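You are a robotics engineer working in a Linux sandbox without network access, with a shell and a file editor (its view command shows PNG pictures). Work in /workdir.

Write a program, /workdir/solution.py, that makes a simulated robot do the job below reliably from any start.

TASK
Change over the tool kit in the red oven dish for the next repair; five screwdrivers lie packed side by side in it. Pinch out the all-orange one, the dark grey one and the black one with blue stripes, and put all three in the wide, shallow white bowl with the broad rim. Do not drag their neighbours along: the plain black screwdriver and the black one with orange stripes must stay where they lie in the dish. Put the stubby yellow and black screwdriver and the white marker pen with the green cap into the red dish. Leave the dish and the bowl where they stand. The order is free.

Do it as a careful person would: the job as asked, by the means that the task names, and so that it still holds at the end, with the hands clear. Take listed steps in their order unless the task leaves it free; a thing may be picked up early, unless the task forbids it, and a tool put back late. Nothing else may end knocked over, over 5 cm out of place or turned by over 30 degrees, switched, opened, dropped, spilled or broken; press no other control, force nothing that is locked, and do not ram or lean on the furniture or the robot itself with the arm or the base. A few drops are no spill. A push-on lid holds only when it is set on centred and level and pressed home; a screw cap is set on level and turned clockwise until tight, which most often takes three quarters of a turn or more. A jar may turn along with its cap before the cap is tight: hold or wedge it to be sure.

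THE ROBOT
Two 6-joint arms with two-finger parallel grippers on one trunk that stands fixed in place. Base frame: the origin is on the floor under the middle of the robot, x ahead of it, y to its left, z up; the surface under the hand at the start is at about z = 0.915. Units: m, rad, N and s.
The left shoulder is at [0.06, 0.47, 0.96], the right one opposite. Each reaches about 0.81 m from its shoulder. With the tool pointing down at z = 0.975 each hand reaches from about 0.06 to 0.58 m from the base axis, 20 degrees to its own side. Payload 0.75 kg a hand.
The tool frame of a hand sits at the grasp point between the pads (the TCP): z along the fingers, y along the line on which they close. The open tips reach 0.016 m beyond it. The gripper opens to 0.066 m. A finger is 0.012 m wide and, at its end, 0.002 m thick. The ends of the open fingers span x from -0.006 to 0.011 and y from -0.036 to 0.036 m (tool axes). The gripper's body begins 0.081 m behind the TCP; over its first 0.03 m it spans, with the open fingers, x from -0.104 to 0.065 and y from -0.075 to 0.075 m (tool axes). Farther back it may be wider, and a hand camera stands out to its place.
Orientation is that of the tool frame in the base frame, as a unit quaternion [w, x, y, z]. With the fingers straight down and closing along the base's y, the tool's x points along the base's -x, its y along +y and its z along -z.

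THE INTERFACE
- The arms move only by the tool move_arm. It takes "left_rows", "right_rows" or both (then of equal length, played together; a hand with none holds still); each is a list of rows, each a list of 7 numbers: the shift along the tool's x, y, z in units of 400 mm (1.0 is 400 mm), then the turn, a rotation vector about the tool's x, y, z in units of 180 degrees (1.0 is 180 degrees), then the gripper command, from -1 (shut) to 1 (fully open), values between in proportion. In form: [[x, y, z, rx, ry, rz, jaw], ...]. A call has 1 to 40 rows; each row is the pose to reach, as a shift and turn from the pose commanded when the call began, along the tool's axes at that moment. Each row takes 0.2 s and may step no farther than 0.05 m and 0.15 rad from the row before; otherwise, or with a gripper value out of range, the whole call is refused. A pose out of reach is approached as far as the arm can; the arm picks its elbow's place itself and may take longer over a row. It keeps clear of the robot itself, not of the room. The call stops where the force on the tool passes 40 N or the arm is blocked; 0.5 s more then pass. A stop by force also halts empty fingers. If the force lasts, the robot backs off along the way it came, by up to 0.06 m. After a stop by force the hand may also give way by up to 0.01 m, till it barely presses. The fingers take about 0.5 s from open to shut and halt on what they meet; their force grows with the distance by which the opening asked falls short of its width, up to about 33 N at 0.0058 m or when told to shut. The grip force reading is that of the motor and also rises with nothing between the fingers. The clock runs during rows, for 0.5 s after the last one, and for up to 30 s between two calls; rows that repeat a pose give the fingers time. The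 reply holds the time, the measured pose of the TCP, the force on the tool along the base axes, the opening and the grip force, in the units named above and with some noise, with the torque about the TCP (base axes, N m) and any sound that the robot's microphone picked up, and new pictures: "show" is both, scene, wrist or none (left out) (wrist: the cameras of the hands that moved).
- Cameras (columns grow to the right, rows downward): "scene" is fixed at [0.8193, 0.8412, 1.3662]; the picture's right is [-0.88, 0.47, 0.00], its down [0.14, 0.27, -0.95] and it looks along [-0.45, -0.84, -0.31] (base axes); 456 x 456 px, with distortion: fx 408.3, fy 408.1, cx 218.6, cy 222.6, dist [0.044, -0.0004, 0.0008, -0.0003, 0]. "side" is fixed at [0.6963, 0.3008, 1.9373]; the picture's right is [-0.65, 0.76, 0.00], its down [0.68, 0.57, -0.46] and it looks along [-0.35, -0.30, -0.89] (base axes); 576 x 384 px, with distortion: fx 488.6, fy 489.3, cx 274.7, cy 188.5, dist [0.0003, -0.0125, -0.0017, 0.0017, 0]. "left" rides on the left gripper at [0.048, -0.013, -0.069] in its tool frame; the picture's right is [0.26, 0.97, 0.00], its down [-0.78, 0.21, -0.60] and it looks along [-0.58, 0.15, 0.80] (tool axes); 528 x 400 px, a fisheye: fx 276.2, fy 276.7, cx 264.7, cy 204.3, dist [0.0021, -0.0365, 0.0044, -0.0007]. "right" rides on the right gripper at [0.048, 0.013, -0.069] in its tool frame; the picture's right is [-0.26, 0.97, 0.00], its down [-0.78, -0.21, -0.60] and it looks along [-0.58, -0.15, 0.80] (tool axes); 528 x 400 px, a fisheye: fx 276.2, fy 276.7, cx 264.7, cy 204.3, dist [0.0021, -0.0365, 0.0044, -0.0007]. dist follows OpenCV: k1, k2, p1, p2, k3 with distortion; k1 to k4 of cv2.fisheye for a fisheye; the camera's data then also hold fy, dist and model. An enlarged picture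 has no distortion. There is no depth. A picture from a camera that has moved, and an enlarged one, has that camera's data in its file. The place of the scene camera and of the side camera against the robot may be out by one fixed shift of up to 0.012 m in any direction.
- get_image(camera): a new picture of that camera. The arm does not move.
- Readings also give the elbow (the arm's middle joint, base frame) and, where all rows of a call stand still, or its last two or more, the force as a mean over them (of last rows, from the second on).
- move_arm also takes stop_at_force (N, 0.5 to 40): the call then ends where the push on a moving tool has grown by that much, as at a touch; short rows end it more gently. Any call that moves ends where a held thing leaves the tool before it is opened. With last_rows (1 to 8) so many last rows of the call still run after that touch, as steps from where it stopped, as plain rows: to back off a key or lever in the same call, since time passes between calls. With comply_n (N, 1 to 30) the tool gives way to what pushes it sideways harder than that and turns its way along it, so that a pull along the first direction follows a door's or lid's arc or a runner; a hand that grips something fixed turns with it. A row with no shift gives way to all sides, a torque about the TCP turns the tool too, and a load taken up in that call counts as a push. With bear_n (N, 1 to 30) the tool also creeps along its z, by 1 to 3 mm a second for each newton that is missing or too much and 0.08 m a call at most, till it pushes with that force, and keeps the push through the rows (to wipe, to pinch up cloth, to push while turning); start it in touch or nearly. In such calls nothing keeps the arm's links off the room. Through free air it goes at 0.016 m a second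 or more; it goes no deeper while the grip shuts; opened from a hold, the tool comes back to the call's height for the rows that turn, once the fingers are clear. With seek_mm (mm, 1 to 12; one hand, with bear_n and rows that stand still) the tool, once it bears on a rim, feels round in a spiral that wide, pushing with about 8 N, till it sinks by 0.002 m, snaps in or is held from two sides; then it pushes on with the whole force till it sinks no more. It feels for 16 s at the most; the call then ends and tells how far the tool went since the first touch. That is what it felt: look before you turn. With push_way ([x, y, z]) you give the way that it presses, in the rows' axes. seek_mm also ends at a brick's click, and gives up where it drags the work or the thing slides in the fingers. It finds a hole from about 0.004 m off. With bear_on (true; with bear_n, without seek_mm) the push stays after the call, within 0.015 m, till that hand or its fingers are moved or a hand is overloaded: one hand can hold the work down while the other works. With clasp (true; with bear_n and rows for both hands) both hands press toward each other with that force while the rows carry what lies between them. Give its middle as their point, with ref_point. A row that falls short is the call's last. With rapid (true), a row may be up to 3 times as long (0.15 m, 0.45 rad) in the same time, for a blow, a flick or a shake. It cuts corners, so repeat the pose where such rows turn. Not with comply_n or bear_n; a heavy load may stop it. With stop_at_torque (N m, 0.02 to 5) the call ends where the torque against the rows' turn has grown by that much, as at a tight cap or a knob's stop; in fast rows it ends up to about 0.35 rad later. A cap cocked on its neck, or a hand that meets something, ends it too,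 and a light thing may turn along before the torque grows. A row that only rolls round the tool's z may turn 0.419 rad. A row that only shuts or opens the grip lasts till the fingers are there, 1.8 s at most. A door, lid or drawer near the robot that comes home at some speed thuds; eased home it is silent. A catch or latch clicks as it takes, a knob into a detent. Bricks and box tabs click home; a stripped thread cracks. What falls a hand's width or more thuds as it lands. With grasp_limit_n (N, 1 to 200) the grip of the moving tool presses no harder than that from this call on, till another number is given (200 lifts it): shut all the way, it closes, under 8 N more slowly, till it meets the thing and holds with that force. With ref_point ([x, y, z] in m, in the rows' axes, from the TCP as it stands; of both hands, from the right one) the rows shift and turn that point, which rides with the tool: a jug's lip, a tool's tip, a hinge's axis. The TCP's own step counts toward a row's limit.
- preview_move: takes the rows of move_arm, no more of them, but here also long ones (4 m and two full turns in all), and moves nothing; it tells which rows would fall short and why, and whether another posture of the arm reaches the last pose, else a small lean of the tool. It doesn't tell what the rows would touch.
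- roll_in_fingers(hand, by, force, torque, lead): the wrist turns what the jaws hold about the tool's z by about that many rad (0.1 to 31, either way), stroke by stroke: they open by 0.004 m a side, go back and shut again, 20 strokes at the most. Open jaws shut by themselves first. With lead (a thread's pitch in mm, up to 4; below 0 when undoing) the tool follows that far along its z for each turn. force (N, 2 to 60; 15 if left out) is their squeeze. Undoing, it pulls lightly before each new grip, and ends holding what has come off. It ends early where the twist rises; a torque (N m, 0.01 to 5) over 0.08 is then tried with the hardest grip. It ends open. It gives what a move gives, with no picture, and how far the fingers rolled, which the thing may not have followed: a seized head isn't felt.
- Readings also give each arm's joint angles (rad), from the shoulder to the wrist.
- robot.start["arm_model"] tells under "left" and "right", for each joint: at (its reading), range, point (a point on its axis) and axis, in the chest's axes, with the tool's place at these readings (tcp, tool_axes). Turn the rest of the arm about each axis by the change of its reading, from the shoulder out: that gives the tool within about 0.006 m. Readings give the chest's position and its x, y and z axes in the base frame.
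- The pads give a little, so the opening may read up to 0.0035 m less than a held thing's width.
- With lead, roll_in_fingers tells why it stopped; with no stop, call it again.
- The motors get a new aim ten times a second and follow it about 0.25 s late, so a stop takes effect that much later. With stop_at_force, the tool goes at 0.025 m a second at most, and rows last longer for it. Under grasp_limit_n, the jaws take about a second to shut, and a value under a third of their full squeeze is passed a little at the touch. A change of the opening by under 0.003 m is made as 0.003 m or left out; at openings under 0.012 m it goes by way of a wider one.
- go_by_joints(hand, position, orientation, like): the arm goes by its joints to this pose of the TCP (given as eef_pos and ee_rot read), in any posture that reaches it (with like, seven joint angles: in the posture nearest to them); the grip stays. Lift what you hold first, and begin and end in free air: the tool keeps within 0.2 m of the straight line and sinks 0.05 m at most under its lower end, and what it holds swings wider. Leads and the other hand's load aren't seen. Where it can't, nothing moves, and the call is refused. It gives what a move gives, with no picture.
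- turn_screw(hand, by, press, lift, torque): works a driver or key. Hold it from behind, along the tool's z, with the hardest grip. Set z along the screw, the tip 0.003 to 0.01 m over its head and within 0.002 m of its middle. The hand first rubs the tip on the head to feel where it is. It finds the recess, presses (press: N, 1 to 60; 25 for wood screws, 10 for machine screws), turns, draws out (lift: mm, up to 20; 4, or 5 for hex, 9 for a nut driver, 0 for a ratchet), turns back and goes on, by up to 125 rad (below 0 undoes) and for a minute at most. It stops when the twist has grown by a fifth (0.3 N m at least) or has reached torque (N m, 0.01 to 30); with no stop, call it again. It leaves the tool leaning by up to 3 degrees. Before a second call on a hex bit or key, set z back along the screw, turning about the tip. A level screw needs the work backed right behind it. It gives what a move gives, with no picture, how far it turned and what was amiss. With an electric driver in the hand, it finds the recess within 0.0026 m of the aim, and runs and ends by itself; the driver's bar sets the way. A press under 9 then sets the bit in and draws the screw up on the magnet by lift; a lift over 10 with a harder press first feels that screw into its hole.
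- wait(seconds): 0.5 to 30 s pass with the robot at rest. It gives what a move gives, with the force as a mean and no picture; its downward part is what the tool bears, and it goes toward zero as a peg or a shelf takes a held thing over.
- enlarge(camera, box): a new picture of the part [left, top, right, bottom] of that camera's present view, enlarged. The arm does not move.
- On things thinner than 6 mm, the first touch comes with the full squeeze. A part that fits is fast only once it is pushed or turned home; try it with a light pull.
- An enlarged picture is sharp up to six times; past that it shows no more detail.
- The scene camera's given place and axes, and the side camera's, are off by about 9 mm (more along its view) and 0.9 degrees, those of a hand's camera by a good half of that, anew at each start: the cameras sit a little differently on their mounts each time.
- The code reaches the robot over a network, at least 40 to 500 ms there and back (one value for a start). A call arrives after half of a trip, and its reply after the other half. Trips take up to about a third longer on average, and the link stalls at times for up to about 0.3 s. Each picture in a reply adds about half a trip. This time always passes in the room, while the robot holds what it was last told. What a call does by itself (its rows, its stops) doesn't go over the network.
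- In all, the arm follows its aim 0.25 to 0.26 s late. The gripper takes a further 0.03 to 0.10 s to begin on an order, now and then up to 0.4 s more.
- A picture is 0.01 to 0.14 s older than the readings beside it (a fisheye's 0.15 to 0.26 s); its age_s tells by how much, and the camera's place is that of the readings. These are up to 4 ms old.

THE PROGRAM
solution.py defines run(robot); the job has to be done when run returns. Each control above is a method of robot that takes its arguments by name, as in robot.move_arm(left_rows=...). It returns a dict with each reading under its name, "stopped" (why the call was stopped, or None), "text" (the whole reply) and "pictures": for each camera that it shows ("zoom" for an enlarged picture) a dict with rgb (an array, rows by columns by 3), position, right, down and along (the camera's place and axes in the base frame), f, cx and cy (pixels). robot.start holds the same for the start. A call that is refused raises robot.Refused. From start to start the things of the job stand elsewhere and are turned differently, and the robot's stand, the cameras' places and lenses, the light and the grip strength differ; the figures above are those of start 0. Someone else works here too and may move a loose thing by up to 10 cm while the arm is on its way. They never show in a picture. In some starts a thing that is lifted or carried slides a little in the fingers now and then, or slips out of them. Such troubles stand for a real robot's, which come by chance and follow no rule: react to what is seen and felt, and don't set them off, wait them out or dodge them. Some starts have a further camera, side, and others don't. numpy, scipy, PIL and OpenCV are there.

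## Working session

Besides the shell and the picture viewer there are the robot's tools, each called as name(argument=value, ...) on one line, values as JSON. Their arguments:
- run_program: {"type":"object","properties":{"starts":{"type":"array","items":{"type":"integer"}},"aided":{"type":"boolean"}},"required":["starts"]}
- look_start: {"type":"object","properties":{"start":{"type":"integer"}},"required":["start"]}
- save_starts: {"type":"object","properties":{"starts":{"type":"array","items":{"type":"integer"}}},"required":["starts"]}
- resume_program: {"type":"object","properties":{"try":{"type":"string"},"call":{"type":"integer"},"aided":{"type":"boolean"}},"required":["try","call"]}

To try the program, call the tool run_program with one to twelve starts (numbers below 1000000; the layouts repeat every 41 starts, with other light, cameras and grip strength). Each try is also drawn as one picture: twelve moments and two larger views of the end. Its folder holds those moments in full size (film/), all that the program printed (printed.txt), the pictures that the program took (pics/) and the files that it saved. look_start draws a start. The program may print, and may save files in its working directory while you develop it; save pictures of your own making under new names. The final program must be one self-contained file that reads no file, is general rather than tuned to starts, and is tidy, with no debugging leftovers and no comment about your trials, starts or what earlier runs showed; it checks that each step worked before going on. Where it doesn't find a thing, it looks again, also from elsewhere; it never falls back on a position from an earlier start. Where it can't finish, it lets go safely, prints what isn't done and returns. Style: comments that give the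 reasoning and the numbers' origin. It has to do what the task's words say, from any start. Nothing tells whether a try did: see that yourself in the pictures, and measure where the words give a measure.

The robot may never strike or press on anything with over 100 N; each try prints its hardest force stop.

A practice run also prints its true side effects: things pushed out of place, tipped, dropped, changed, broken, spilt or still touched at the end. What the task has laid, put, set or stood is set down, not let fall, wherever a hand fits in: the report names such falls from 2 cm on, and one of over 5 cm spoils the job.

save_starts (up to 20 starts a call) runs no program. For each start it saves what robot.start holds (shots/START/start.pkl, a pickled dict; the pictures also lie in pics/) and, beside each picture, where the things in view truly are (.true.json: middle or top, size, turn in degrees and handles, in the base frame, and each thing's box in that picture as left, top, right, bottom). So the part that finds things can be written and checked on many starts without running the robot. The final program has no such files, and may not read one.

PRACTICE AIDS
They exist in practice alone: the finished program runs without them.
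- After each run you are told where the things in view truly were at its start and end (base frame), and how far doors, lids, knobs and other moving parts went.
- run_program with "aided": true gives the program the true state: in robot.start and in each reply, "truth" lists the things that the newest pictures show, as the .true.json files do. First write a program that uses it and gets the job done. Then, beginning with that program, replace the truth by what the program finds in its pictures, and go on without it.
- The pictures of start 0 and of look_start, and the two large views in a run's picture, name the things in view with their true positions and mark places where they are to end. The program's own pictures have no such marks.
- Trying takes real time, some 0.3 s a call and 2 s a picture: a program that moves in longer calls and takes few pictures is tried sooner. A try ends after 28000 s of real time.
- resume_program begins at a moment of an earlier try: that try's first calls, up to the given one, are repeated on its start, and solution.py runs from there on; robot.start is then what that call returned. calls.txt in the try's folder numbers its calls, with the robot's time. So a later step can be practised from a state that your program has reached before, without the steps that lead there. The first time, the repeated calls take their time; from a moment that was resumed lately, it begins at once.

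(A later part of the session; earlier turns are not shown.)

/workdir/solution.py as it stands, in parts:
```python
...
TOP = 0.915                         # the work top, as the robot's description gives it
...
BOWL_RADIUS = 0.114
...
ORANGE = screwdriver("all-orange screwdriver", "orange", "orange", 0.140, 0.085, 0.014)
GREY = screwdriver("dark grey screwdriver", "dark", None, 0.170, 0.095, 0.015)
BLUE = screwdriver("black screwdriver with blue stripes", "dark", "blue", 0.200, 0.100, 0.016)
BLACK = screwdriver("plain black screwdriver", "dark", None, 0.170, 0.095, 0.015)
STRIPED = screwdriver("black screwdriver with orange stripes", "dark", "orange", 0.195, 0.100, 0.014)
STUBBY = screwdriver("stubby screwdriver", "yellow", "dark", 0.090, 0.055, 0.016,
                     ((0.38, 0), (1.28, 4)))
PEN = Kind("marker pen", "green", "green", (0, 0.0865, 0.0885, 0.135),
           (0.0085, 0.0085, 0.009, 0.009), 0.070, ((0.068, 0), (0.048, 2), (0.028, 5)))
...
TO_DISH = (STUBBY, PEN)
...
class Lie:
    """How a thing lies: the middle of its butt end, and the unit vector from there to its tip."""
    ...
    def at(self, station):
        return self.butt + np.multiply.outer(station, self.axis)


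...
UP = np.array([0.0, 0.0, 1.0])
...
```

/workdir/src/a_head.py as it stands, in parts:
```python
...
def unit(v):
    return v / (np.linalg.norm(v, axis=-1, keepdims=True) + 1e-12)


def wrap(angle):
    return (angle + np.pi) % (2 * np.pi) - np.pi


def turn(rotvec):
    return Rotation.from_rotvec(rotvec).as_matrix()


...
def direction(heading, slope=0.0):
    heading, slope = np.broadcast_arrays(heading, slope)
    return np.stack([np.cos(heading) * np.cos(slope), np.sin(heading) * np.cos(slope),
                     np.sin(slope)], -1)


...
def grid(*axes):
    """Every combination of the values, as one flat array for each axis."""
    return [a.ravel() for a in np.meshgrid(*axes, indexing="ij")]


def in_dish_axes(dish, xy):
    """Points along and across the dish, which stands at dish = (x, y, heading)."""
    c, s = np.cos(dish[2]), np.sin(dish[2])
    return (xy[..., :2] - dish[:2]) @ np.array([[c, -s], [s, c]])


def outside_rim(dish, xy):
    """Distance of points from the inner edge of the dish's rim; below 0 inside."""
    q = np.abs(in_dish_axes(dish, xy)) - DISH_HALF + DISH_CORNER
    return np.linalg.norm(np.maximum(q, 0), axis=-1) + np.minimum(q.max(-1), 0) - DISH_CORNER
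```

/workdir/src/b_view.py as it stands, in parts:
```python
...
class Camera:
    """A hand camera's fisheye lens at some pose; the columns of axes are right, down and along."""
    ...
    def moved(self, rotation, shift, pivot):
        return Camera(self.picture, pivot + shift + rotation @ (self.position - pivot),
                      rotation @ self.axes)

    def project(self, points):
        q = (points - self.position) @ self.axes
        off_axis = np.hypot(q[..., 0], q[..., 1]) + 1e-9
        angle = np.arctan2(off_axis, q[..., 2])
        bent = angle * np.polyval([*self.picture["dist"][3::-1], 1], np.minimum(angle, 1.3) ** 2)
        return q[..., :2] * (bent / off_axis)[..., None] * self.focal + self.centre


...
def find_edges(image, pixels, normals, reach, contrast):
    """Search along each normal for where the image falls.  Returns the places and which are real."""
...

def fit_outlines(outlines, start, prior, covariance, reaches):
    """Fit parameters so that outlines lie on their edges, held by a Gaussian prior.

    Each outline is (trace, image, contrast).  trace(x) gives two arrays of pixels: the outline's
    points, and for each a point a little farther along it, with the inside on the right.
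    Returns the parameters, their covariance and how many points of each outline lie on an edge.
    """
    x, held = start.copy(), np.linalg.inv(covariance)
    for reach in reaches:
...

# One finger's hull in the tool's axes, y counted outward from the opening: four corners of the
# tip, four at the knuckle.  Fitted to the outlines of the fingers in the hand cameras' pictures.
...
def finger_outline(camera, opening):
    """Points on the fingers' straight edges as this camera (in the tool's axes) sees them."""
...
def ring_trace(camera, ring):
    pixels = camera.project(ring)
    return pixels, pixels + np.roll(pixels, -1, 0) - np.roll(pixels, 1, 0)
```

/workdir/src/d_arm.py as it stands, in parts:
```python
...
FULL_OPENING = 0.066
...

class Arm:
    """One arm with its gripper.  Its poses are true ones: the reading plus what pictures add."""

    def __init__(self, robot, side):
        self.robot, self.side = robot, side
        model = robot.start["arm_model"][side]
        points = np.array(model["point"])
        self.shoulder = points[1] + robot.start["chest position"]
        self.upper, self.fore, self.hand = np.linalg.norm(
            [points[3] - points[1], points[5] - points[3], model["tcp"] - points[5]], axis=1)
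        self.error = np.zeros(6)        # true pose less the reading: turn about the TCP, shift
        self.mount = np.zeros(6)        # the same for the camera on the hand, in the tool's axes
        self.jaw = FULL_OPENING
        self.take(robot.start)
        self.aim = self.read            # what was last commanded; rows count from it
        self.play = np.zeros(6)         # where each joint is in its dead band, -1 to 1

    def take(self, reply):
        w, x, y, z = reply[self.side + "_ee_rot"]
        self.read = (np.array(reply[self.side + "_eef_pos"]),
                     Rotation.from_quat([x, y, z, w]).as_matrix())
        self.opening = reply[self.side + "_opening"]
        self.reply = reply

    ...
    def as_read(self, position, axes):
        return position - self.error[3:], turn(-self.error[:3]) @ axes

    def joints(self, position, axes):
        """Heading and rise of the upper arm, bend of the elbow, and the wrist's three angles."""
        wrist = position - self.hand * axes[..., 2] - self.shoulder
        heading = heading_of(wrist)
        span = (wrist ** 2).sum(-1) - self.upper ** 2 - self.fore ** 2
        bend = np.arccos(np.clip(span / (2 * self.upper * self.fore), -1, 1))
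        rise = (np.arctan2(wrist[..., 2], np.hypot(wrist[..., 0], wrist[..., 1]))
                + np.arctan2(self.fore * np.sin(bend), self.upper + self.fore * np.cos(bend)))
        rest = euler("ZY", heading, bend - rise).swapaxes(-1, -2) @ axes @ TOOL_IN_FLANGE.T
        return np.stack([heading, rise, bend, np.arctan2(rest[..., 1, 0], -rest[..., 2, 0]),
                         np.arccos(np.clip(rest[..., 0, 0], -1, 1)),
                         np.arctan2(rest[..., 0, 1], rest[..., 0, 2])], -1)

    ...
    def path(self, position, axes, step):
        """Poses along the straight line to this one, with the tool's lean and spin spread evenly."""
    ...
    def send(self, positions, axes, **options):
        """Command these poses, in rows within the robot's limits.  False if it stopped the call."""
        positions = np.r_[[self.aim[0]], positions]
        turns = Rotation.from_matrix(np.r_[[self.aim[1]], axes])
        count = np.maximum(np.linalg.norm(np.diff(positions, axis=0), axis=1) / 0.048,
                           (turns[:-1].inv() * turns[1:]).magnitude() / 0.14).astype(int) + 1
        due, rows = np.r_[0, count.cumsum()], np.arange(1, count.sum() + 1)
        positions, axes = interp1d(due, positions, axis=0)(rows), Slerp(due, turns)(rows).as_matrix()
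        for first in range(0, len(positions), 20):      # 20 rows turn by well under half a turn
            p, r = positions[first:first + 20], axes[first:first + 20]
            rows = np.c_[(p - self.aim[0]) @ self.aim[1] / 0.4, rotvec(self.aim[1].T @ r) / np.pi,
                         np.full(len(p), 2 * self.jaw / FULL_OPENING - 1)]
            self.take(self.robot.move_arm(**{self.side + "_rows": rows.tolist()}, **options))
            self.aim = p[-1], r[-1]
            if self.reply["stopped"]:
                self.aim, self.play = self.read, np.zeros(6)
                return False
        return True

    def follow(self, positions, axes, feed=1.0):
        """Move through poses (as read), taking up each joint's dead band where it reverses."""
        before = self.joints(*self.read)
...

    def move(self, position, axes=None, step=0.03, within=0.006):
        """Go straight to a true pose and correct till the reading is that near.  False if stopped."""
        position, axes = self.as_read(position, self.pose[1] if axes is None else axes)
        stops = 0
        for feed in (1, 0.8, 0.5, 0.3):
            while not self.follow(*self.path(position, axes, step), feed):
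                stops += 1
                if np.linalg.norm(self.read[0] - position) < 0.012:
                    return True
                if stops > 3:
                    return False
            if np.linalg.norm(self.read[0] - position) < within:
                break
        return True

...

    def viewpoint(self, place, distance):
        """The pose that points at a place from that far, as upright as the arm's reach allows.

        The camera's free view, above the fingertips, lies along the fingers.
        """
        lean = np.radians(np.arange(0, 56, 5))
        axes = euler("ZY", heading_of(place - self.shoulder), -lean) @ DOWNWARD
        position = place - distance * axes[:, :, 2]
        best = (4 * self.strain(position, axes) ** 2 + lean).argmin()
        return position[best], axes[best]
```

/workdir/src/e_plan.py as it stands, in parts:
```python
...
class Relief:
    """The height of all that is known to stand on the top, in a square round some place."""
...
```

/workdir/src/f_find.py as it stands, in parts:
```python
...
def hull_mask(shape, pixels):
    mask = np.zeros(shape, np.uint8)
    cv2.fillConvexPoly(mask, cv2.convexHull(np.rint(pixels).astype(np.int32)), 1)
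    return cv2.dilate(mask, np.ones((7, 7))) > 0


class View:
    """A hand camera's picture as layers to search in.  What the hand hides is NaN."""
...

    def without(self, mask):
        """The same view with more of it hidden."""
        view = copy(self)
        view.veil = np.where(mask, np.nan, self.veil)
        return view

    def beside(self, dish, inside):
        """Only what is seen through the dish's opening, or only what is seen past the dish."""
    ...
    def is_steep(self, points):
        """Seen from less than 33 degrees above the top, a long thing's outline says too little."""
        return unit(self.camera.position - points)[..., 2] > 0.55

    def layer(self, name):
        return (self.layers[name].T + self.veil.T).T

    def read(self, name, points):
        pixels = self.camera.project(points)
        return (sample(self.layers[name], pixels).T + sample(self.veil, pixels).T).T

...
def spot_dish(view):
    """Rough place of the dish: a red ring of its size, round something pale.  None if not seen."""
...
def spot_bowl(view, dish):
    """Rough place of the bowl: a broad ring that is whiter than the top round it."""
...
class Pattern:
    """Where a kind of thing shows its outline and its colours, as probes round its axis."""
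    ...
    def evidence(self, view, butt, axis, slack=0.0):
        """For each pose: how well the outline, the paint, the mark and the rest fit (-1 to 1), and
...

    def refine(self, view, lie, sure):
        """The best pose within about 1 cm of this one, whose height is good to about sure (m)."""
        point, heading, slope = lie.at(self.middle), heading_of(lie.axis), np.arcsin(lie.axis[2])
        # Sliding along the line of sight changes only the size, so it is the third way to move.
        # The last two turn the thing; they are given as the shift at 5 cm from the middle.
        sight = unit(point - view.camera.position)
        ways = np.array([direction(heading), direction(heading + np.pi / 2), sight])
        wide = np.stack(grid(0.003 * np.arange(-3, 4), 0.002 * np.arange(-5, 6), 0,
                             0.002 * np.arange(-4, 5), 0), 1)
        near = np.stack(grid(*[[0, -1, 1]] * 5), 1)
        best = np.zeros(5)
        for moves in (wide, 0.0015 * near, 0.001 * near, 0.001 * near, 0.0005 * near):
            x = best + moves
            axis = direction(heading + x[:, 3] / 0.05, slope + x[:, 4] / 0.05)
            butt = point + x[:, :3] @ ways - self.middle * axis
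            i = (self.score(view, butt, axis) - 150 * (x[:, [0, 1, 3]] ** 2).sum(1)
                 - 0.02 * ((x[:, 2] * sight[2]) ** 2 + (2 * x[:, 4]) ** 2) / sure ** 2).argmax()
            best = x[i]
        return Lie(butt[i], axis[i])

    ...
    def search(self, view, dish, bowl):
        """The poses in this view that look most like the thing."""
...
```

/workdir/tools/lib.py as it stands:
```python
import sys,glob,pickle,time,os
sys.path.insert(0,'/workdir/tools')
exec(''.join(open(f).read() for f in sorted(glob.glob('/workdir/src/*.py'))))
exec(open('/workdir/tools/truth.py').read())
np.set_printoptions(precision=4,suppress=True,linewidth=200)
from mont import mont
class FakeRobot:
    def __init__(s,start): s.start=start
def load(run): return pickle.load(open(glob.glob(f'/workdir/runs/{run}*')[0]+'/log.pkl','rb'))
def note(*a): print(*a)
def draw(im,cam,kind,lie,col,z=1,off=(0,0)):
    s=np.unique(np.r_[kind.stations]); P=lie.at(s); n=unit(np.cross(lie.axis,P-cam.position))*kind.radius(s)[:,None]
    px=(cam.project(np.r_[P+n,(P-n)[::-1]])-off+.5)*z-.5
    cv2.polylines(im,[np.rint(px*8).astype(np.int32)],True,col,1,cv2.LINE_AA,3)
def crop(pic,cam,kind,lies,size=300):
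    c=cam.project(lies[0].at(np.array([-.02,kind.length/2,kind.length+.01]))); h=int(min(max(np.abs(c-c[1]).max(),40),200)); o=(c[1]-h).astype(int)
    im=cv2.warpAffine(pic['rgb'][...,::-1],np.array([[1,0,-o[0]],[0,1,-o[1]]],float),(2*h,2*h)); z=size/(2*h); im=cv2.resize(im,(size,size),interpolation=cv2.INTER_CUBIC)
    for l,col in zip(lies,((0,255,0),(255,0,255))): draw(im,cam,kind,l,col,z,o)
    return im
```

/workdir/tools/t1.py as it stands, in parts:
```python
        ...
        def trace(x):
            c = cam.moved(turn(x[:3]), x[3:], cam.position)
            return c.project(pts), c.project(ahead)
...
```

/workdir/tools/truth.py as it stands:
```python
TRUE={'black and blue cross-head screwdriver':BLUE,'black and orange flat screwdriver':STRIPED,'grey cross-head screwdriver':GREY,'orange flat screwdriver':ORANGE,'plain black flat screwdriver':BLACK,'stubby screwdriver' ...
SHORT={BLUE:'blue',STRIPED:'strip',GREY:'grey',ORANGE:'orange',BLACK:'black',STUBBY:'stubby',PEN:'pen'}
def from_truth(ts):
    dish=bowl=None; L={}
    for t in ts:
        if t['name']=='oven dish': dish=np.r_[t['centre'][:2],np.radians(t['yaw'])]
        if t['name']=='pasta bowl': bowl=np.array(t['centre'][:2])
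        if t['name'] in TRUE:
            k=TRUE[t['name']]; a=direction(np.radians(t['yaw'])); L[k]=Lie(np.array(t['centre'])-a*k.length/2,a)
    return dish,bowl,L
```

```bash
cd /workdir && cat tools/t3.py tools/show.py tools/mont.py tools/ev2.py tools/mkdata.py; ls runs | tail -30; cat start0/pics/000_right.json | head -50
```

```text
def run(robot):
    arms={h:Arm(robot,h) for h in('left','right')}
    dish,bowl,L=from_truth(robot.start['truth'])
    def view(a,xy,d):
        p,r=a.viewpoint(np.r_[xy,.93],d); ok=a.move(p,r,step=.045,within=.04)
        a.send(a.aim[0][None],a.aim[1][None],show='wrist'); note(a.side,xy,ok,p,r[2,2],a.strain(p[None],r[None]),a.read[0]-p)
    a=arms['right']
    view(a,[.40,-.05],.27); view(a,dish[:2],.2); view(a,[.64,-.05],.27); view(a,bowl,.2); view(a,[.64,-.3],.27); view(a,[.38,-.3],.27)
    a.move(np.array([.28,-.45,1.16]),DOWNWARD,step=.045,within=.04)
    a=arms['left']
    view(a,[.38,.3],.27); view(a,[.64,.3],.27); view(a,[.40,.05],.27)
import sys,pickle; sys.path.insert(0,'tools')
from mont import mont
run=sys.argv[1]; L=pickle.load(open(f'runs/{run}/log.pkl','rb'))
ids=[int(x) for x in sys.argv[2].split(',')] if len(sys.argv)>2 and sys.argv[2]!='all' else [i for i,l in enumerate(L) if l[2].get('pictures')]
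ims=[];lab=[]
for i in ids:
    for c,p in L[i][2]['pictures'].items():
        if i==0 and c!='right': continue
        ims.append(p['rgb'][...,::-1].copy()); lab.append(f'{i} {c}')
mont(ims,'view/a.png',int(sys.argv[3]) if len(sys.argv)>3 else 3,float(sys.argv[4]) if len(sys.argv)>4 else 1,lab)
import sys,cv2,numpy as np
def mont(files,out,cols,scale=1,labels=None):
    ims=[cv2.imread(f) if isinstance(f,str) else f for f in files]
    ims=[cv2.resize(i,None,fx=scale,fy=scale,interpolation=cv2.INTER_AREA if scale<1 else cv2.INTER_CUBIC) for i in ims]
    h=max(i.shape[0] for i in ims); w=max(i.shape[1] for i in ims)
    rows=(len(ims)+cols-1)//cols
    M=np.zeros((rows*h,cols*w,3),np.uint8)
    for k,i in enumerate(ims):
        r,c=divmod(k,cols); M[r*h:r*h+i.shape[0],c*w:c*w+i.shape[1]]=i
        if labels: cv2.putText(M,str(labels[k]),(c*w+5,r*h+18),0,0.6,(0,255,0),2)
    cv2.imwrite(out,M)
exec(open('/workdir/tools/lib.py').read())
D=pickle.load(open('/tmp/data.pkl','rb'))
K={v:k for k,v in SHORT.items()}; PT={k:Pattern(k) for k in SHORT}
from multiprocessing import Pool
cv2.setNumThreads(1)
def one(j):
    d=D[j]; out=[]
    v=View(Camera(d['pic'],*d['tool']),d['opening']); v.camera=Camera(d['pic'],*d['cam'])
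    for inside in(True,False):
        w=v.beside(d['dish'],inside)
        for n,k in K.items():
            if n=='black': continue
            t0=time.time(); F=PT[k].search(w,d['dish'],d['bowl']); dt=time.time()-t0
            for e in F:
                fit,seen=PT[k].evidence(w,e.butt[None],e.axis[None])
                err=[np.linalg.norm((e.at(k.length/2)-d['truth'][m]['centre'])[:2])+.05*abs(wrap(heading_of(e.axis)-np.radians(d['truth'][m]['yaw']))) for m in ([n] if n!='grey' else ['grey','black']) if m in d['truth']]
                out.append((j,n,inside,e.butt,e.axis,fit[:,0],seen[:,0],min(err+[1]),dt))
    return out
ids=[j for j,d in enumerate(D) if d['grip']<10 and d['sd'][:3].max()<.03 and (d['run'][:3]=='012' and d['i']>0 or j%int(sys.argv[1])==0)]
t0=time.time()
with Pool(2) as p: R=sum(p.map(one,ids,4),[])
print(len(ids),time.time()-t0); pickle.dump(R,open('/tmp/R2.pkl','wb'))
# dataset: pictures with cameras fitted to the TRUE rims
exec(open('/workdir/tools/lib.py').read())
import json
from summ import things
exec(open('/workdir/tools/t1.py').read().split('class T')[0])
def note(*a): pass
out=[]
def fitcam(arm,pic,dish,bowl,big,q):
    c=tool_camera(arm,pic); c=c.moved(turn(arm.mount[:3]),arm.mount[3:],c.position); ct=c
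    c=c.moved(arm.read[1],arm.read[0],np.zeros(3))
    at=lambda x:c.moved(turn(x[:3]),x[3:],arm.read[0])
    D=dish_rim(dish);B=bowl_rim(bowl)
    O=[(lambda x:ring_trace(at(x),D),-redness(pic['rgb']),15)]
    if not big: O.append((lambda x:ring_trace(at(x),B),pic['rgb'][...,2].astype(np.float32),8))
    cov=arm.cov+np.diag([.016]*3+[.004]*3)**2*q
    e,cv_,hits=fit_outlines(O,arm.error,arm.error,cov,(30,20,12,8,5,3,3) if big else (20,14,9,5,3,3))
    if sum(hits)>=40: arm.error,arm.cov=e,cv_
    else: arm.cov=cov
    return at(arm.error),ct,hits
for f in sorted(glob.glob('runs/009*/log.pkl')+glob.glob('runs/011*/log.pkl')+glob.glob('runs/012*/log.pkl'))+[f'shots/{s}/start.pkl' for s in list(range(44))+[82,83,1000,1001,5003,77777]]:
    L=pickle.load(open(f,'rb'))
    if isinstance(L,dict):
        L=[('start',{},L)]; L[0][2]['truth']=list(things(f.split('/')[1]).values())
    st=L[0][2]; arms={h:Arm(FakeRobot(st),h) for h in('left','right')}
    for h,a in arms.items(): calibrate(a,st['pictures'][h]); a.cov=np.diag([.05]*3+[.01]*3)**2; a.q=a.joints(*a.read)
    T={}
    for i,(m,kw,r) in enumerate(L):
        for h in('right','left'):
            if h not in r.get('pictures',{}): continue
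            T.update({t['name']:t for t in r['truth']})
            dish,bowl,_=from_truth(T.values()); a=arms[h]; a.take(r)
            if dish is None or bowl is None: continue
            q=a.joints(*a.read); dq=np.abs(q-a.q).sum(); a.q=q
            cam,ct,hits=fitcam(a,r['pictures'][h],dish,bowl,a.cov[0,0]>.001,min(1,.05+dq))
            out.append(dict(run=f.split('/')[1],i=i,side=h,pic=r['pictures'][h],cam=(cam.position,cam.axes),tool=(ct.position,ct.axes),read=a.read,error=a.error.copy(),hits=hits,opening=a.opening,grip=r[h+'_grip_force'],dish=dish,bowl=bowl,truth={SHORT[TRUE[t['name']]]:t for t in r['truth'] if t['name'] in TRUE},sd=np.sqrt(np.diag(a.cov)),q=q))
pickle.dump(out,open('/tmp/data.pkl','wb')); print(len(out))
009_start2
009_start26
009_start3
009_start32
009_start4
009_start5
009_start7
010_start0
011_start108
011_start110
011_start112
011_start114
011_start116
011_start118
011_start119
011_start120
011_start122
011_start124
012_start11
012_start14
012_start18
012_start22
012_start23
012_start26
012_start30
012_start34
012_start37
012_start40
012_start83
012_start9
{"position": [0.2142, -0.111, 1.2312], "right": [0.2568, 0.9664, -0.0108], "down": [0.7785, -0.2002, 0.5949], "along": [0.5727, -0.1612, -0.8037], "f": 276.2, "cx": 264.7, "cy": 204.3, "fy": 276.7, "dist": [0.0021, -0.0365, 0.0044, -0.0007], "model": "fisheye", "age_s": 0.214}
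```

View /workdir/start0/pics/000_side.png

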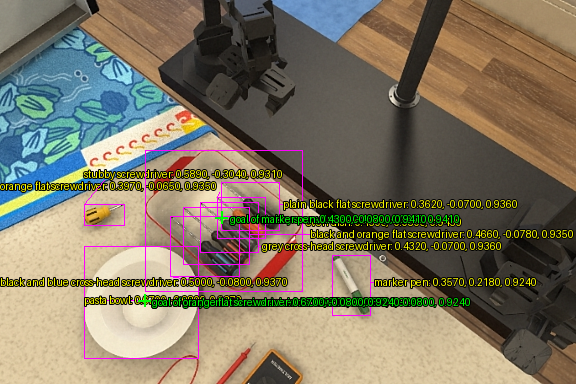

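View /workdir/start0/pics/000_right.png

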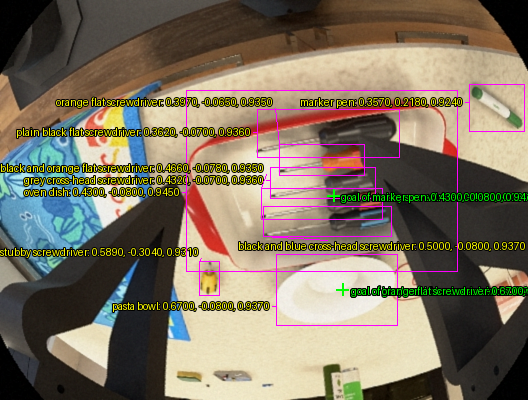

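```bash
cd /workdir && ls -la /tmp/data.pkl /tmp/R2.pkl; python -V; cat > src/g_scene.py <<'EOF'


# ----------------------------------------------------------------------------------------------
# What is where
# ----------------------------------------------------------------------------------------------

@dataclass(frozen=True)
class Vessel:
    """The dish or the bowl, as the filter sees it."""
    name: str
    part: range         # its numbers in the filter's state
    rim: callable
    layer: str          # the layer that falls across the rim's edge,
    contrast: float     # by at least this much,
    share: float        # along at least this share of what is in sight


DISH = Vessel("red dish", range(12, 15), dish_rim, "unred", 15, 0.5)
BOWL = Vessel("white bowl", range(15, 17), bowl_rim, "white", 8, 0.35)
PATTERNS = {kind: Pattern(kind) for kind in (BLUE, STRIPED, ORANGE, GREY, BLACK, STUBBY, PEN)}


class Scene:
    """Where everything is, and how far off each hand's reading is.

    The rims are large and of known size and height, so a sight of one fixes the camera against it
    to a millimetre or two.  One Kalman filter holds both hands' errors, the dish and the bowl.
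    """

    def __init__(self, robot):
        self.arms = [Arm(robot, side) for side in ("left", "right")]
        # The description gives the hands' errors as some millimetres and 2 to 6 degrees.
        self.state = np.zeros(17)
        self.covariance = np.diag(np.r_[np.tile(np.repeat([0.06, 0.007], 3), 2), np.ones(5)] ** 2)
        self.postures = {arm: arm.joints(*arm.read) for arm in self.arms}
        self.lies = {}                          # how each thing lay when it was last seen
        self.lost = {DISH, BOWL, *PATTERNS}     # not seen yet, or missed where it was
        self.taken = set()                      # things that a hand has had
        for arm in self.arms:
            arm.find_mount(robot.start["pictures"][arm.side])
        for arm in self.arms:
            self.seek(self.study(arm, robot.start["pictures"][arm.side]), TO_DISH)

    @property
    def dish(self):
        return self.state[DISH.part]

    @property
    def bowl(self):
        return self.state[BOWL.part]

    def hand_part(self, arm):
        return 6 * self.arms.index(arm) + np.arange(6)

    def is_oriented(self, arm):
        """Whether this hand's lean has been measured yet."""
        return self.covariance.diagonal()[self.hand_part(arm)[:2]].max() < 0.045 ** 2

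    def place_of(self, thing):
        """Where a thing or a vessel was last seen; None if never."""
        if thing in self.lies:
            return self.lies[thing].at(thing.balance)
        if thing in (DISH, BOWL) and self.state[thing.part].any():
            return np.r_[self.state[thing.part][:2], TOP + 0.015]
        return None

    def vessel_at(self, point):
        if outside_rim(self.dish, point) < 0:
            return DISH
        return BOWL if np.linalg.norm(point[:2] - self.bowl) < BOWL_RADIUS - 0.02 else None

    def relief(self, centre, without):
        return Relief(centre, self.dish, self.bowl,
                      {kind: lie for kind, lie in self.lies.items() if kind is not without})

    def look(self, arm):
        """Take a picture with the hand at rest, and bring all that it shows up to date."""
        arm.send(arm.aim[0][None], arm.aim[1][None], show="wrist")
        return self.study(arm, arm.reply["pictures"][arm.side])

    def study(self, arm, picture):
        whole = view = View(arm.camera(picture), arm.opening)
        if arm.load:
            view = whole.without(whole.hidden_by(arm.load, arm.hold))
        # The error drifts with the posture: by up to 1 degree and 3.5 mm over a long move.
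        posture, part = arm.joints(*arm.read), self.hand_part(arm)
        way = min(1, np.abs(posture - self.postures[arm]).sum())
        self.covariance[part, part] += np.repeat([0.003 + 0.016 * way, 0.0005 + 0.003 * way], 3) ** 2
        self.postures[arm] = posture
        for vessel in (DISH, BOWL):
            if self.place_of(DISH) is not None or vessel is DISH:
                self.find_rim(arm, view, vessel)
        whole.camera = view.camera = view.seen_from(arm.read, arm.error)
        for kind in list(self.lies):
            self.track(view, kind)
        return whole

    def in_sight(self, arm, view, vessel, state):
        """The share of the rim that the view would show."""
        view.camera = view.seen_from(arm.read, state[self.hand_part(arm)])
        rim = vessel.rim(state[vessel.part])
        near = np.linalg.norm(rim - view.camera.position, axis=1) < 0.6
        return (np.isfinite(view.read("value", rim)) & near).mean()

    def fit_rim(self, arm, view, vessel, start, anew):
        """The filter after one rim's measurement, and the share of the rim that lies on edges.

        Anew, what was known of that vessel's place is forgotten.  The share is 0 for a bad fit.
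        """
        prior, covariance = self.state.copy(), self.covariance.copy()
        if anew:
            prior[vessel.part] = start[vessel.part]
            covariance[vessel.part] = covariance[:, vessel.part] = 0
            covariance[vessel.part, vessel.part] = 0.2 ** 2
        part = self.hand_part(arm)
        outline = (lambda x: ring_trace(view.seen_from(arm.read, x[part]), vessel.rim(x[vessel.part])),
                   view.layer(vessel.layer), vessel.contrast)
        state, after, share = fit_outline(*outline, start, prior, covariance, (22, 14, 9, 5, 3, 3))
        # Over six degrees of freedom a squared distance of 50 is far beyond chance.
        surprise = (state - prior) @ np.linalg.solve(covariance, state - prior)
        least = max(vessel.share * self.in_sight(arm, view, vessel, state), 0.35 if anew else 0.1)
        return (share if share > least and surprise < 50 else 0), state, after

    def find_rim(self, arm, view, vessel):
        known = self.place_of(vessel) is not None
        sight = self.in_sight(arm, view, vessel, self.state) if known else 0
        best = self.fit_rim(arm, view, vessel, self.state, False) if sight > 0.12 else (0,)
        if vessel in self.lost or (sight > 0.5 and best[0] < 0.7 * sight):
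            view.camera = view.seen_from(arm.read, arm.error)
            spot = spot_dish(view) if vessel is DISH else spot_bowl(view, self.dish)
            if spot is not None:
                start = self.state.copy()
                start[vessel.part] = spot
                if vessel is DISH:      # the dish looks the same after half a turn
                    start[14] = self.dish[2] + wrap(2 * (spot[2] - self.dish[2])) / 2
                # Either the hand is farther off than was thought, or the vessel has been moved.
                for anew in (False, True) if known else (True,):
                    fit = self.fit_rim(arm, view, vessel, start, anew)
                    if fit[0] > 1.2 * best[0]:
                        best = fit
        if best[0]:
            self.lost.discard(vessel)
            self.adopt(*best[1:])
        elif sight > 0.6:
            self.lost.add(vessel)

    def adopt(self, state, covariance):
        """Take the filter's new state.  Things were measured against the rims, and go with them."""
        spin = turn((state[14] - self.dish[2]) * UP)
        for kind, lie in self.lies.items():
            part = (BOWL if self.vessel_at(self.place_of(kind)) is BOWL else DISH).part[:2]
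            butt = np.r_[state[part], 0] + spin @ (lie.butt - np.r_[self.state[part], 0])
            self.lies[kind] = Lie(butt, spin @ lie.axis)
        self.state, self.covariance = state, covariance
        for arm in self.arms:
            arm.error = state[self.hand_part(arm)]

    def is_taken_up(self, kind, lie):
        """Whether this thing's handle would be where another's is known to be."""
        return any(np.linalg.norm((lie.at(PATTERNS[kind].middle) - other.at(PATTERNS[k].middle))[:2]) < 0.014
                   for k, other in self.lies.items() if k is not kind and k not in self.lost)

    def track(self, view, kind):
        """Measure a thing again where it lay, if the view shows that place well."""
        pattern, lie = PATTERNS[kind], self.lies[kind]
        if self.vessel_at(self.place_of(kind)) is DISH:
            view = view.beside(self.dish, True)
        elif self.place_of(DISH) is not None:
            view = view.beside(self.dish, False)
        point = lie.at(pattern.middle)
        seen = pattern.evidence(view, lie.butt[None], lie.axis[None])[1][:, 0]
        if seen[:2].min() < 0.55 or not view.is_steep(point):
            return
        lie = pattern.refine(view, lie, 0.003)
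        if pattern.judge(view, lie, False) and not self.is_taken_up(kind, lie):
            self.lies[kind] = lie
            self.lost.discard(kind)
        else:
            self.lost.add(kind)

    def seek(self, view, kinds):
        """Search the whole view for those of these things that are lost."""
        if self.place_of(DISH) is None:
            return
        for kind, pattern in PATTERNS.items():
            if kind not in kinds or kind not in self.lost:
                continue
            # Until a thing has been seen, the task says which side of the dish's wall it is on.
            zones = (True, False) if kind in self.lies or kind in self.taken else (kind not in TO_DISH,)
            found = []
            for inside in zones:
                zone = view.beside(self.dish, inside)
                for lie in pattern.search(zone, self.dish, self.bowl):
                    # In the bowl the things lie across one another, and each shows less of itself.
                    vessel = self.vessel_at(lie.at(kind.balance))
                    score = pattern.judge(zone, lie, not (vessel is BOWL and kind in self.taken))
                    if score and (vessel is DISH) == inside and not self.is_taken_up(kind, lie):
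                        found.append((score, lie))
            found = [lie for _, lie in sorted(found, key=lambda pair: -pair[0])]
            if kind in (GREY, BLACK) and {GREY, BLACK} <= self.lost:
                self.tell_apart(view, found)
            elif found:
                self.lies[kind] = found[0]
                self.lost.discard(kind)

    def tell_apart(self, view, found):
        """The grey and the plain black screwdriver differ in shade alone, by a third or more."""
        pattern = PATTERNS[GREY]
        apart = [lie for lie in found
                 if np.linalg.norm(lie.at(pattern.middle) - found[0].at(pattern.middle)) > 0.02]
        if apart:
            darker, lighter = sorted((found[0], apart[0]), key=lambda lie: pattern.shade(view, lie))
            if pattern.shade(view, lighter) > 1.12 * pattern.shade(view, darker):
                self.lies.update({BLACK: darker, GREY: lighter})
                self.lost -= {GREY, BLACK}
EOF
python - <<'EOF'
import re
p='/workdir/src/b_view.py'; s=open(p).read()
a=s.index('def fit_outlines'); b=s.index("# One finger's hull")
s=s[:a]+'''def fit_outline(trace, image, contrast, start, prior, covariance, reaches):
    """Fit parameters so that an outline lies on the image's edges, held by a Gaussian prior.

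    trace(x) gives two arrays of pixels: the outline's points, and for each a point a little
    farther along it, with the inside on the right.  Each reach (px) is one search for the edges.
    Returns the parameters, their covariance and the share of the points that lie on an edge.
    """
    x, held = start.copy(), np.linalg.inv(covariance)
    for reach in reaches:
        pixels, ahead = trace(x)
        normals = unit(ahead - pixels) @ np.array([[0.0, -1.0], [1.0, 0.0]])
        edges, real = find_edges(image, pixels, normals, reach, contrast)
        miss = ((pixels - edges) * normals).sum(1)
        slopes = np.stack([((trace(x + 1e-5 * e)[0] - pixels) * normals).sum(1)
                           for e in np.eye(len(x))], 1) / 1e-5
        for _ in range(4):
            # Neighbouring points err together, so each counts as if it were 1.5 px unsure.
            weight = real / (1 + (3 * miss / reach) ** 2) ** 2 / max(1.5, reach / 2) ** 2
            information = held + slopes.T @ (weight[:, None] * slopes)
            step = np.linalg.solve(information, held @ (prior - x) - slopes.T @ (weight * miss))
            x, miss = x + step, miss + slopes @ step
    return x, np.linalg.inv(information), (real & (np.abs(miss) < 1.2)).mean()


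'''+s[b:]
open(p,'w').write(s.rstrip()+'\n\n\n')

p='/workdir/src/d_arm.py'; s=open(p).read()
s=s.replace('''class Arm:
''','''class Setback(Exception):
    """A step has not worked."""


class Arm:
''')
s=s.replace('''        self.jaw = FULL_OPENING
        self.take''','''        self.jaw = FULL_OPENING
        self.load = self.hold = None    # the kind of thing in the fingers, and how they hold it
        self.take''')
s=s.replace('''    def joints(self, position, axes):''','''    def camera(self, picture, mount=None):
        """The camera of a picture just taken, in the tool's axes."""
        mount = self.mount if mount is None else mount
        position, axes = self.read
        u, _, v = np.linalg.svd(np.stack([picture[k] for k in ("right", "down", "along")], 1))
        return Camera(picture, axes.T @ (picture["position"] - position) + mount[3:],
                      turn(mount[:3]) @ axes.T @ u @ v)

    def find_mount(self, picture):
        """Measure how the camera sits on the hand from the black fingers' outlines in its picture."""
        dark = -np.minimum(picture["rgb"].max(2), 140).astype(np.float32)
        for reaches in ((30, 20, 12), (6, 4, 3)):
            outline = finger_outline(self.camera(picture), self.opening)
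            # The description gives the camera's errors as about 0.5 degrees and 5 mm in all.
            self.mount = fit_outline(
                lambda x: [self.camera(picture, x).project(points) for points in outline], dark, 20,
                self.mount, np.zeros(6), np.diag(np.repeat([0.006, 0.004], 3) ** 2), reaches)[0]

    def joints(self, position, axes):''')
a=s.index('    def move(self'); b=s.index('    def viewpoint')
s=s[:a]+'''    def move(self, position, axes, step=0.03, within=0.03):
        """Go straight to a true pose, and correct till the reading is that near to it."""
        position, axes = self.as_read(position, axes)
        miss, stops = np.inf, 0
        for feed in (1, 0.8, 0.5, 0.3):
            # Friction can stop a move by itself; it then goes on at the next try.  A thing does not.
            while not self.follow(*self.path(position, axes, step), feed):
                stops += 1
                if np.linalg.norm(self.read[0] - position) < 0.012:
                    return
                if stops > 3:
                    raise Setback(f"the {self.side} arm was stopped")
            before, miss = miss, np.linalg.norm(self.read[0] - position)
            if miss < within:
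                return
            if miss > max(0.8 * before, 0.012):
                raise Setback(f"the {self.side} hand did not get to its place")

    def set_jaw(self, opening):
        self.jaw = float(np.clip(opening, 0, FULL_OPENING))
        for _ in range(3):      # a stop by force halts the fingers too
            if self.send(self.aim[0][None], self.aim[1][None]):
                break

'''+s[b:]
s=s.replace('''            self.aim = p[-1], r[-1]
            if self.reply["stopped"]:
                self.aim, self.play = self.read, np.zeros(6)
                return False
''','''            self.aim = p[-1], r[-1]
            if self.reply["stopped"]:
                self.aim, self.play = self.read, np.zeros(6)
            if self.load and self.opening < 0.001:
                raise Setback(f"the {self.load.name} slipped out")
            if self.reply["stopped"]:
                return False
''')
open(p,'w').write(s.rstrip()+'\n\n\n')

p='/workdir/src/f_find.py'; s=open(p).read()
s=s.replace('''    def without(self, mask):''','''    def seen_from(self, read, error):
        """The camera in the base frame, for a hand's reading and its error."""
        return self.in_tool.moved(turn(error[:3]) @ read[1], read[0] + error[3:], np.zeros(3))

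    def hidden_by(self, kind, hold):
        """The pixels that a held thing may cover, with 4 mm to spare."""
        mask = np.zeros(self.veil.shape, bool)
        for ends in zip(kind.stations, kind.stations[1:]):
            station, angle = grid(ends, np.arange(8) * np.pi / 4)
            radius = kind.radius(station) + 0.004
            points = hold.butt + np.c_[station, radius * np.cos(angle), radius * np.sin(angle)] @ hold.axes.T
            mask |= hull_mask(mask.shape, self.in_tool.project(points))
        return mask

    def without(self, mask):''')
s=s.replace('''    def refine(self, view, lie, sure):''','''    def judge(self, view, lie, strict):
        """The pose's score, or 0 if the view does not bear it out.

        A thing that is expected there need only look about right.  Elsewhere each part must be in
        sight and fit, or a print on the towel or a test lead's probe might pass for it.
        """
        fit, seen = (part[:, 0] for part in self.evidence(view, lie.butt[None], lie.axis[None]))
        score = self.WEIGHTS @ (fit * seen) / max(self.WEIGHTS @ seen, 0.5)
        if strict:
            good = seen.min() > 0.75 and (fit[1:] > [0.7, 0.3, -0.2 if self.kind is STUBBY else 0.2]).all()
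        else:
            good = fit[1] > 0.4 and fit[2] > -0.3
        return score if good and score > 0.3 else 0

    def shade(self, view, lie):
        """How light the handle is, against the top."""
        station, across = grid(np.linspace(0.15, 0.85, 15) * self.kind.stations[5], np.linspace(-0.5, 0.5, 7))
        aside = unit(np.cross(lie.axis, lie.at(self.middle) - view.camera.position))
        return np.nanmean(view.read("value", lie.at(station) + np.outer(across * self.kind.radius(station), aside)))

    def refine(self, view, lie, sure):''')
open(p,'w').write(s.lstrip())
EOF
cat > /tmp/sh.py <<'EOF'
exec(open('/workdir/tools/lib.py').read())
D=pickle.load(open('/tmp/data.pkl','rb'))
out=[]
for d in D:
    if not('grey' in d['truth'] and 'black' in d['truth']) or d['sd'][:3].max()>.03: continue
    v=View(Camera(d['pic'],*d['tool']),d['opening']); v.camera=Camera(d['pic'],*d['cam']); r=[]
    for n in('grey','black'):
        t=d['truth'][n]; a=direction(np.radians(t['yaw'])); l=Lie(np.array(t['centre'])-a*.085,a)
        if t['centre'][2]>.94 or outside_rim(d['dish'],l.at(.05))>0: break
        w=v.beside(d['dish'],True)
        l=PATTERNS[GREY].refine(w,l,.003)
        if not PATTERNS[GREY].judge(w,l,True) or not v.is_steep(l.at(.05)): break
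        r.append(PATTERNS[GREY].shade(v,l))
    if len(r)==2: out.append(r)
o=np.array(out); print(len(o)); q=[0,1,5,25,50,75,95,99,100]
print(np.percentile(o[:,0],q),np.percentile(o[:,1],q),np.percentile(o[:,0]/o[:,1],q),sep='\n')
EOF
python /tmp/sh.py
```

```text
-rw-r--r-- 1 agent agent    700198 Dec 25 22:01 /tmp/R2.pkl
-rw-r--r-- 1 agent agent 524077173 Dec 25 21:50 /tmp/data.pkl
Python 3.13.15
30
[0.3407 0.3434 0.3516 0.3905 0.4036 0.4428 0.4654 0.4933 0.5013]
[0.1946 0.196  0.2082 0.2841 0.2934 0.3183 0.3502 0.374  0.3821]
[1.2822 1.2909 1.3125 1.3448 1.3845 1.4641 1.6886 1.848  1.8879]
```

```bash
cd /workdir && cat > tools/replay.py <<'EOF'
# replay the pictures of logged runs through the Scene; compare with truth relative to the dish
exec(open('/workdir/tools/lib.py').read())
from multiprocessing import Pool
cv2.setNumThreads(1)
def one(f):
    L=pickle.load(open(f,'rb')); t0=time.time(); S=Scene(FakeRobot(L[0][2])); T={}; out=[f]
    def rep(i,h):
        d,b,Lt=from_truth(T.values()); s=f'{i:3d} {h[0]} lost={[SHORT.get(k,k.name[:5]) for k in S.lost]}'
        if d is not None and S.place_of(DISH) is not None:
            s+=' dish %s'%np.round((S.dish-d)*1e3).astype(int)
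            dd=S.dish.copy(); dd[2]=d[2]+wrap(2*(dd[2]-d[2]))/2
            if b is not None and S.place_of(BOWL) is not None: s+=' bowl %s'%np.round((in_dish_axes(dd,S.bowl)-in_dish_axes(d,b))*1e3).astype(int)
            for k,l in S.lies.items():
                if k in Lt: s+=' %s %d'%(SHORT[k],1e3*np.linalg.norm(in_dish_axes(dd,l.at(k.length/2))-in_dish_axes(d,Lt[k].at(k.length/2))))
        out.append(s)
    for i,(m,kw,r) in enumerate(L):
        if not r.get('pictures'): continue
        T.update({t['name']:t for t in r['truth']})
        if i==0: rep(0,'-'); continue
        for a in S.arms:
            if a.side in r['pictures']:
                a.take(r); v=S.study(a,r['pictures'][a.side]); S.seek(v,PATTERNS); rep(i,a.side)
    out.append('t %.1f'%(time.time()-t0)); return out
with Pool(2) as p:
    for o in p.map(one,sorted(glob.glob(f'/workdir/runs/{sys.argv[1]}*/log.pkl'))):
        print('\n'.join(o if len(sys.argv)>2 else o[:4]+o[-2:]))
EOF
python tools/replay.py 012
```

```text
/workdir/runs/012_start11/log.pkl
  0 - lost=['black', 'grey', 'strip', 'blue', 'orange'] dish [ 4 -2 10] bowl [-1  1] pen 1 stubby 7
  2 r lost=['black', 'grey'] dish [ 4 -2 10] bowl [-1  0] pen 1 stubby 6 blue 4 strip 2 orange 1
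t 6.1
  2 r lost=['black', 'grey'] dish [ 4 -2 10] bowl [-1  0] pen 1 stubby 6 blue 4 strip 2 orange 1
t 6.1
/workdir/runs/012_start14/log.pkl
  0 - lost=['black', 'grey', 'stubby', 'strip', 'pen', 'blue', 'orange'] dish [  4  -5 -42] bowl [-1  1]
  2 r lost=['black', 'grey', 'pen'] dish [-1  5 18] bowl [-1  1] blue 3 strip 1 orange 1 stubby 3
  4 r lost=['black', 'grey', 'pen'] dish [0 3 4] bowl [-1  0] blue 3 strip 2 orange 1 stubby 3
  8 r lost=['black', 'grey', 'pen'] dish [0 3 2] bowl [-1  0] blue 3 strip 2 orange 1 stubby 2
t 9.4
/workdir/runs/012_start18/log.pkl
  0 - lost=['black', 'grey', 'strip', 'pen', 'blue', 'orange'] dish [-1 -4 -4] bowl [1 2] stubby 9
  2 r lost=['black', 'grey', 'pen'] dish [-2 -4 -8] bowl [0 1] stubby 6 blue 4 strip 2 orange 1
t 6.2
  2 r lost=['black', 'grey', 'pen'] dish [-2 -4 -8] bowl [0 1] stubby 6 blue 4 strip 2 orange 1
t 6.2
/workdir/runs/012_start22/log.pkl
  0 - lost=['black', 'grey', 'strip', 'pen', 'blue', 'orange'] dish [  7  -5 -17] bowl [ 0 -2] stubby 2
  2 r lost=['black', 'grey', 'pen'] dish [  7  -5 -17] bowl [-1 -1] stubby 5 blue 3 strip 1 orange 2
t 6.0
  2 r lost=['black', 'grey', 'pen'] dish [  7  -5 -17] bowl [-1 -1] stubby 5 blue 3 strip 1 orange 2
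t 6.0
/workdir/runs/012_start23/log.pkl
  0 - lost=['black', 'grey', 'stubby', 'strip', 'pen', 'blue', 'orange'] dish [-2 -6 -6] bowl [ 0 -1]
  2 r lost=['black', 'grey', 'orange'] dish [-3 -2 18] bowl [ 0 -1] blue 4 strip 2 stubby 2 pen 2
  4 r lost=['black', 'grey'] dish [-2 -5 -3] bowl [ 0 -1] blue 4 strip 2 stubby 3 pen 2 orange 0
  8 r lost=['black', 'grey'] dish [-2 -5 -3] bowl [ 0 -1] blue 4 strip 2 stubby 1 pen 2 orange 0
t 10.8
/workdir/runs/012_start26/log.pkl
  0 - lost=['black', 'grey', 'stubby', 'strip', 'blue', 'orange', 'white'] dish [ -8  -5 -22] pen 2
  2 r lost=['black', 'grey', 'strip'] dish [ -3  -2 -11] bowl [0 0] pen 2 blue 1 orange 0 stubby 3
  4 r lost=['black', 'grey'] dish [ -3  -3 -15] bowl [0 0] pen 2 blue 4 orange 2 stubby 3 strip 2
 19 l lost=['black', 'grey'] dish [-4 -1 -4] bowl [1 0] pen 3 blue 3 orange 3 stubby 7 strip 2
t 17.2
/workdir/runs/012_start30/log.pkl
  0 - lost=['black', 'grey', 'stubby', 'strip', 'blue', 'orange'] dish [ 4  8 45] bowl [1 0] pen 3
  2 r lost=['strip', 'blue'] dish [-2  5 30] bowl [1 0] pen 3 orange 0 black 0 grey 1 stubby 4
  4 r lost=[] dish [-1  4 15] bowl [0 0] pen 3 orange 1 black 4 grey 3 stubby 9 blue 5 strip 3
 19 l lost=[] dish [-1  2 -3] bowl [ 1 -1] pen 4 orange 0 black 3 grey 1 stubby 1 blue 3 strip 1
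t 7.9
/workdir/runs/012_start34/log.pkl
  0 - lost=['black', 'grey', 'strip', 'pen', 'blue', 'orange'] dish [ 3  5 -3] bowl [-1  1] stubby 37
  2 r lost=['black', 'grey', 'orange'] dish [  4   1 -22] bowl [0 0] stubby 40 blue 4 strip 2 pen 0
t 5.9
  2 r lost=['black', 'grey', 'orange'] dish [  4   1 -22] bowl [0 0] stubby 40 blue 4 strip 2 pen 0
t 5.9
/workdir/runs/012_start37/log.pkl
  0 - lost=['black', 'grey', 'stubby', 'strip', 'blue', 'orange'] dish [ 6 -5  5] bowl [-1  2] pen 4
  2 r lost=['black', 'grey', 'stubby'] dish [ 7 -2 14] bowl [0 2] pen 4 blue 5 strip 4 orange 2
t 6.3
  2 r lost=['black', 'grey', 'stubby'] dish [ 7 -2 14] bowl [0 2] pen 4 blue 5 strip 4 orange 2
t 6.3
/workdir/runs/012_start40/log.pkl
  0 - lost=['black', 'grey', 'strip', 'pen', 'blue', 'orange'] dish [ -5  -2 -37] bowl [3 5] stubby 39
  2 r lost=['black', 'grey', 'pen'] dish [ -5   1 -23] bowl [1 0] stubby 35 blue 4 strip 24 orange 1
  4 r lost=['pen'] dish [ -5   2 -19] bowl [ 1 -1] stubby 39 blue 5 strip 23 orange 2 black 1 grey 2
 19 l lost=[] dish [ -5   3 -12] bowl [ 0 -1] stubby 5 blue 6 strip 19 orange 1 black 1 grey 2 pen 970
t 10.5
/workdir/runs/012_start83/log.pkl
  0 - lost=['black', 'grey', 'strip', 'pen', 'blue', 'orange'] dish [-5  1  3] bowl [0 1] stubby 5
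  2 r lost=['black', 'grey', 'pen'] dish [-5  2  9] bowl [0 0] stubby 3 blue 5 strip 1 orange 1
t 6.2
  2 r lost=['black', 'grey', 'pen'] dish [-5  2  9] bowl [0 0] stubby 3 blue 5 strip 1 orange 1
t 6.2
/workdir/runs/012_start9/log.pkl
  0 - lost=['black', 'grey', 'strip', 'blue', 'orange'] dish [ 4 -2  4] bowl [2 3] pen 2 stubby 5
  2 r lost=['black', 'grey'] dish [3 0 8] bowl [0 0] pen 3 stubby 4 blue 2 strip 1 orange 1
  4 r lost=['black', 'grey'] dish [ 3  0 10] bowl [0 0] pen 3 stubby 4 blue 4 strip 2 orange 1
 19 l lost=['black', 'grey'] dish [ 3 -1  3] bowl [ 0 -1] pen 0 stubby 2 blue 6 strip 1 orange 2
t 14.8
```

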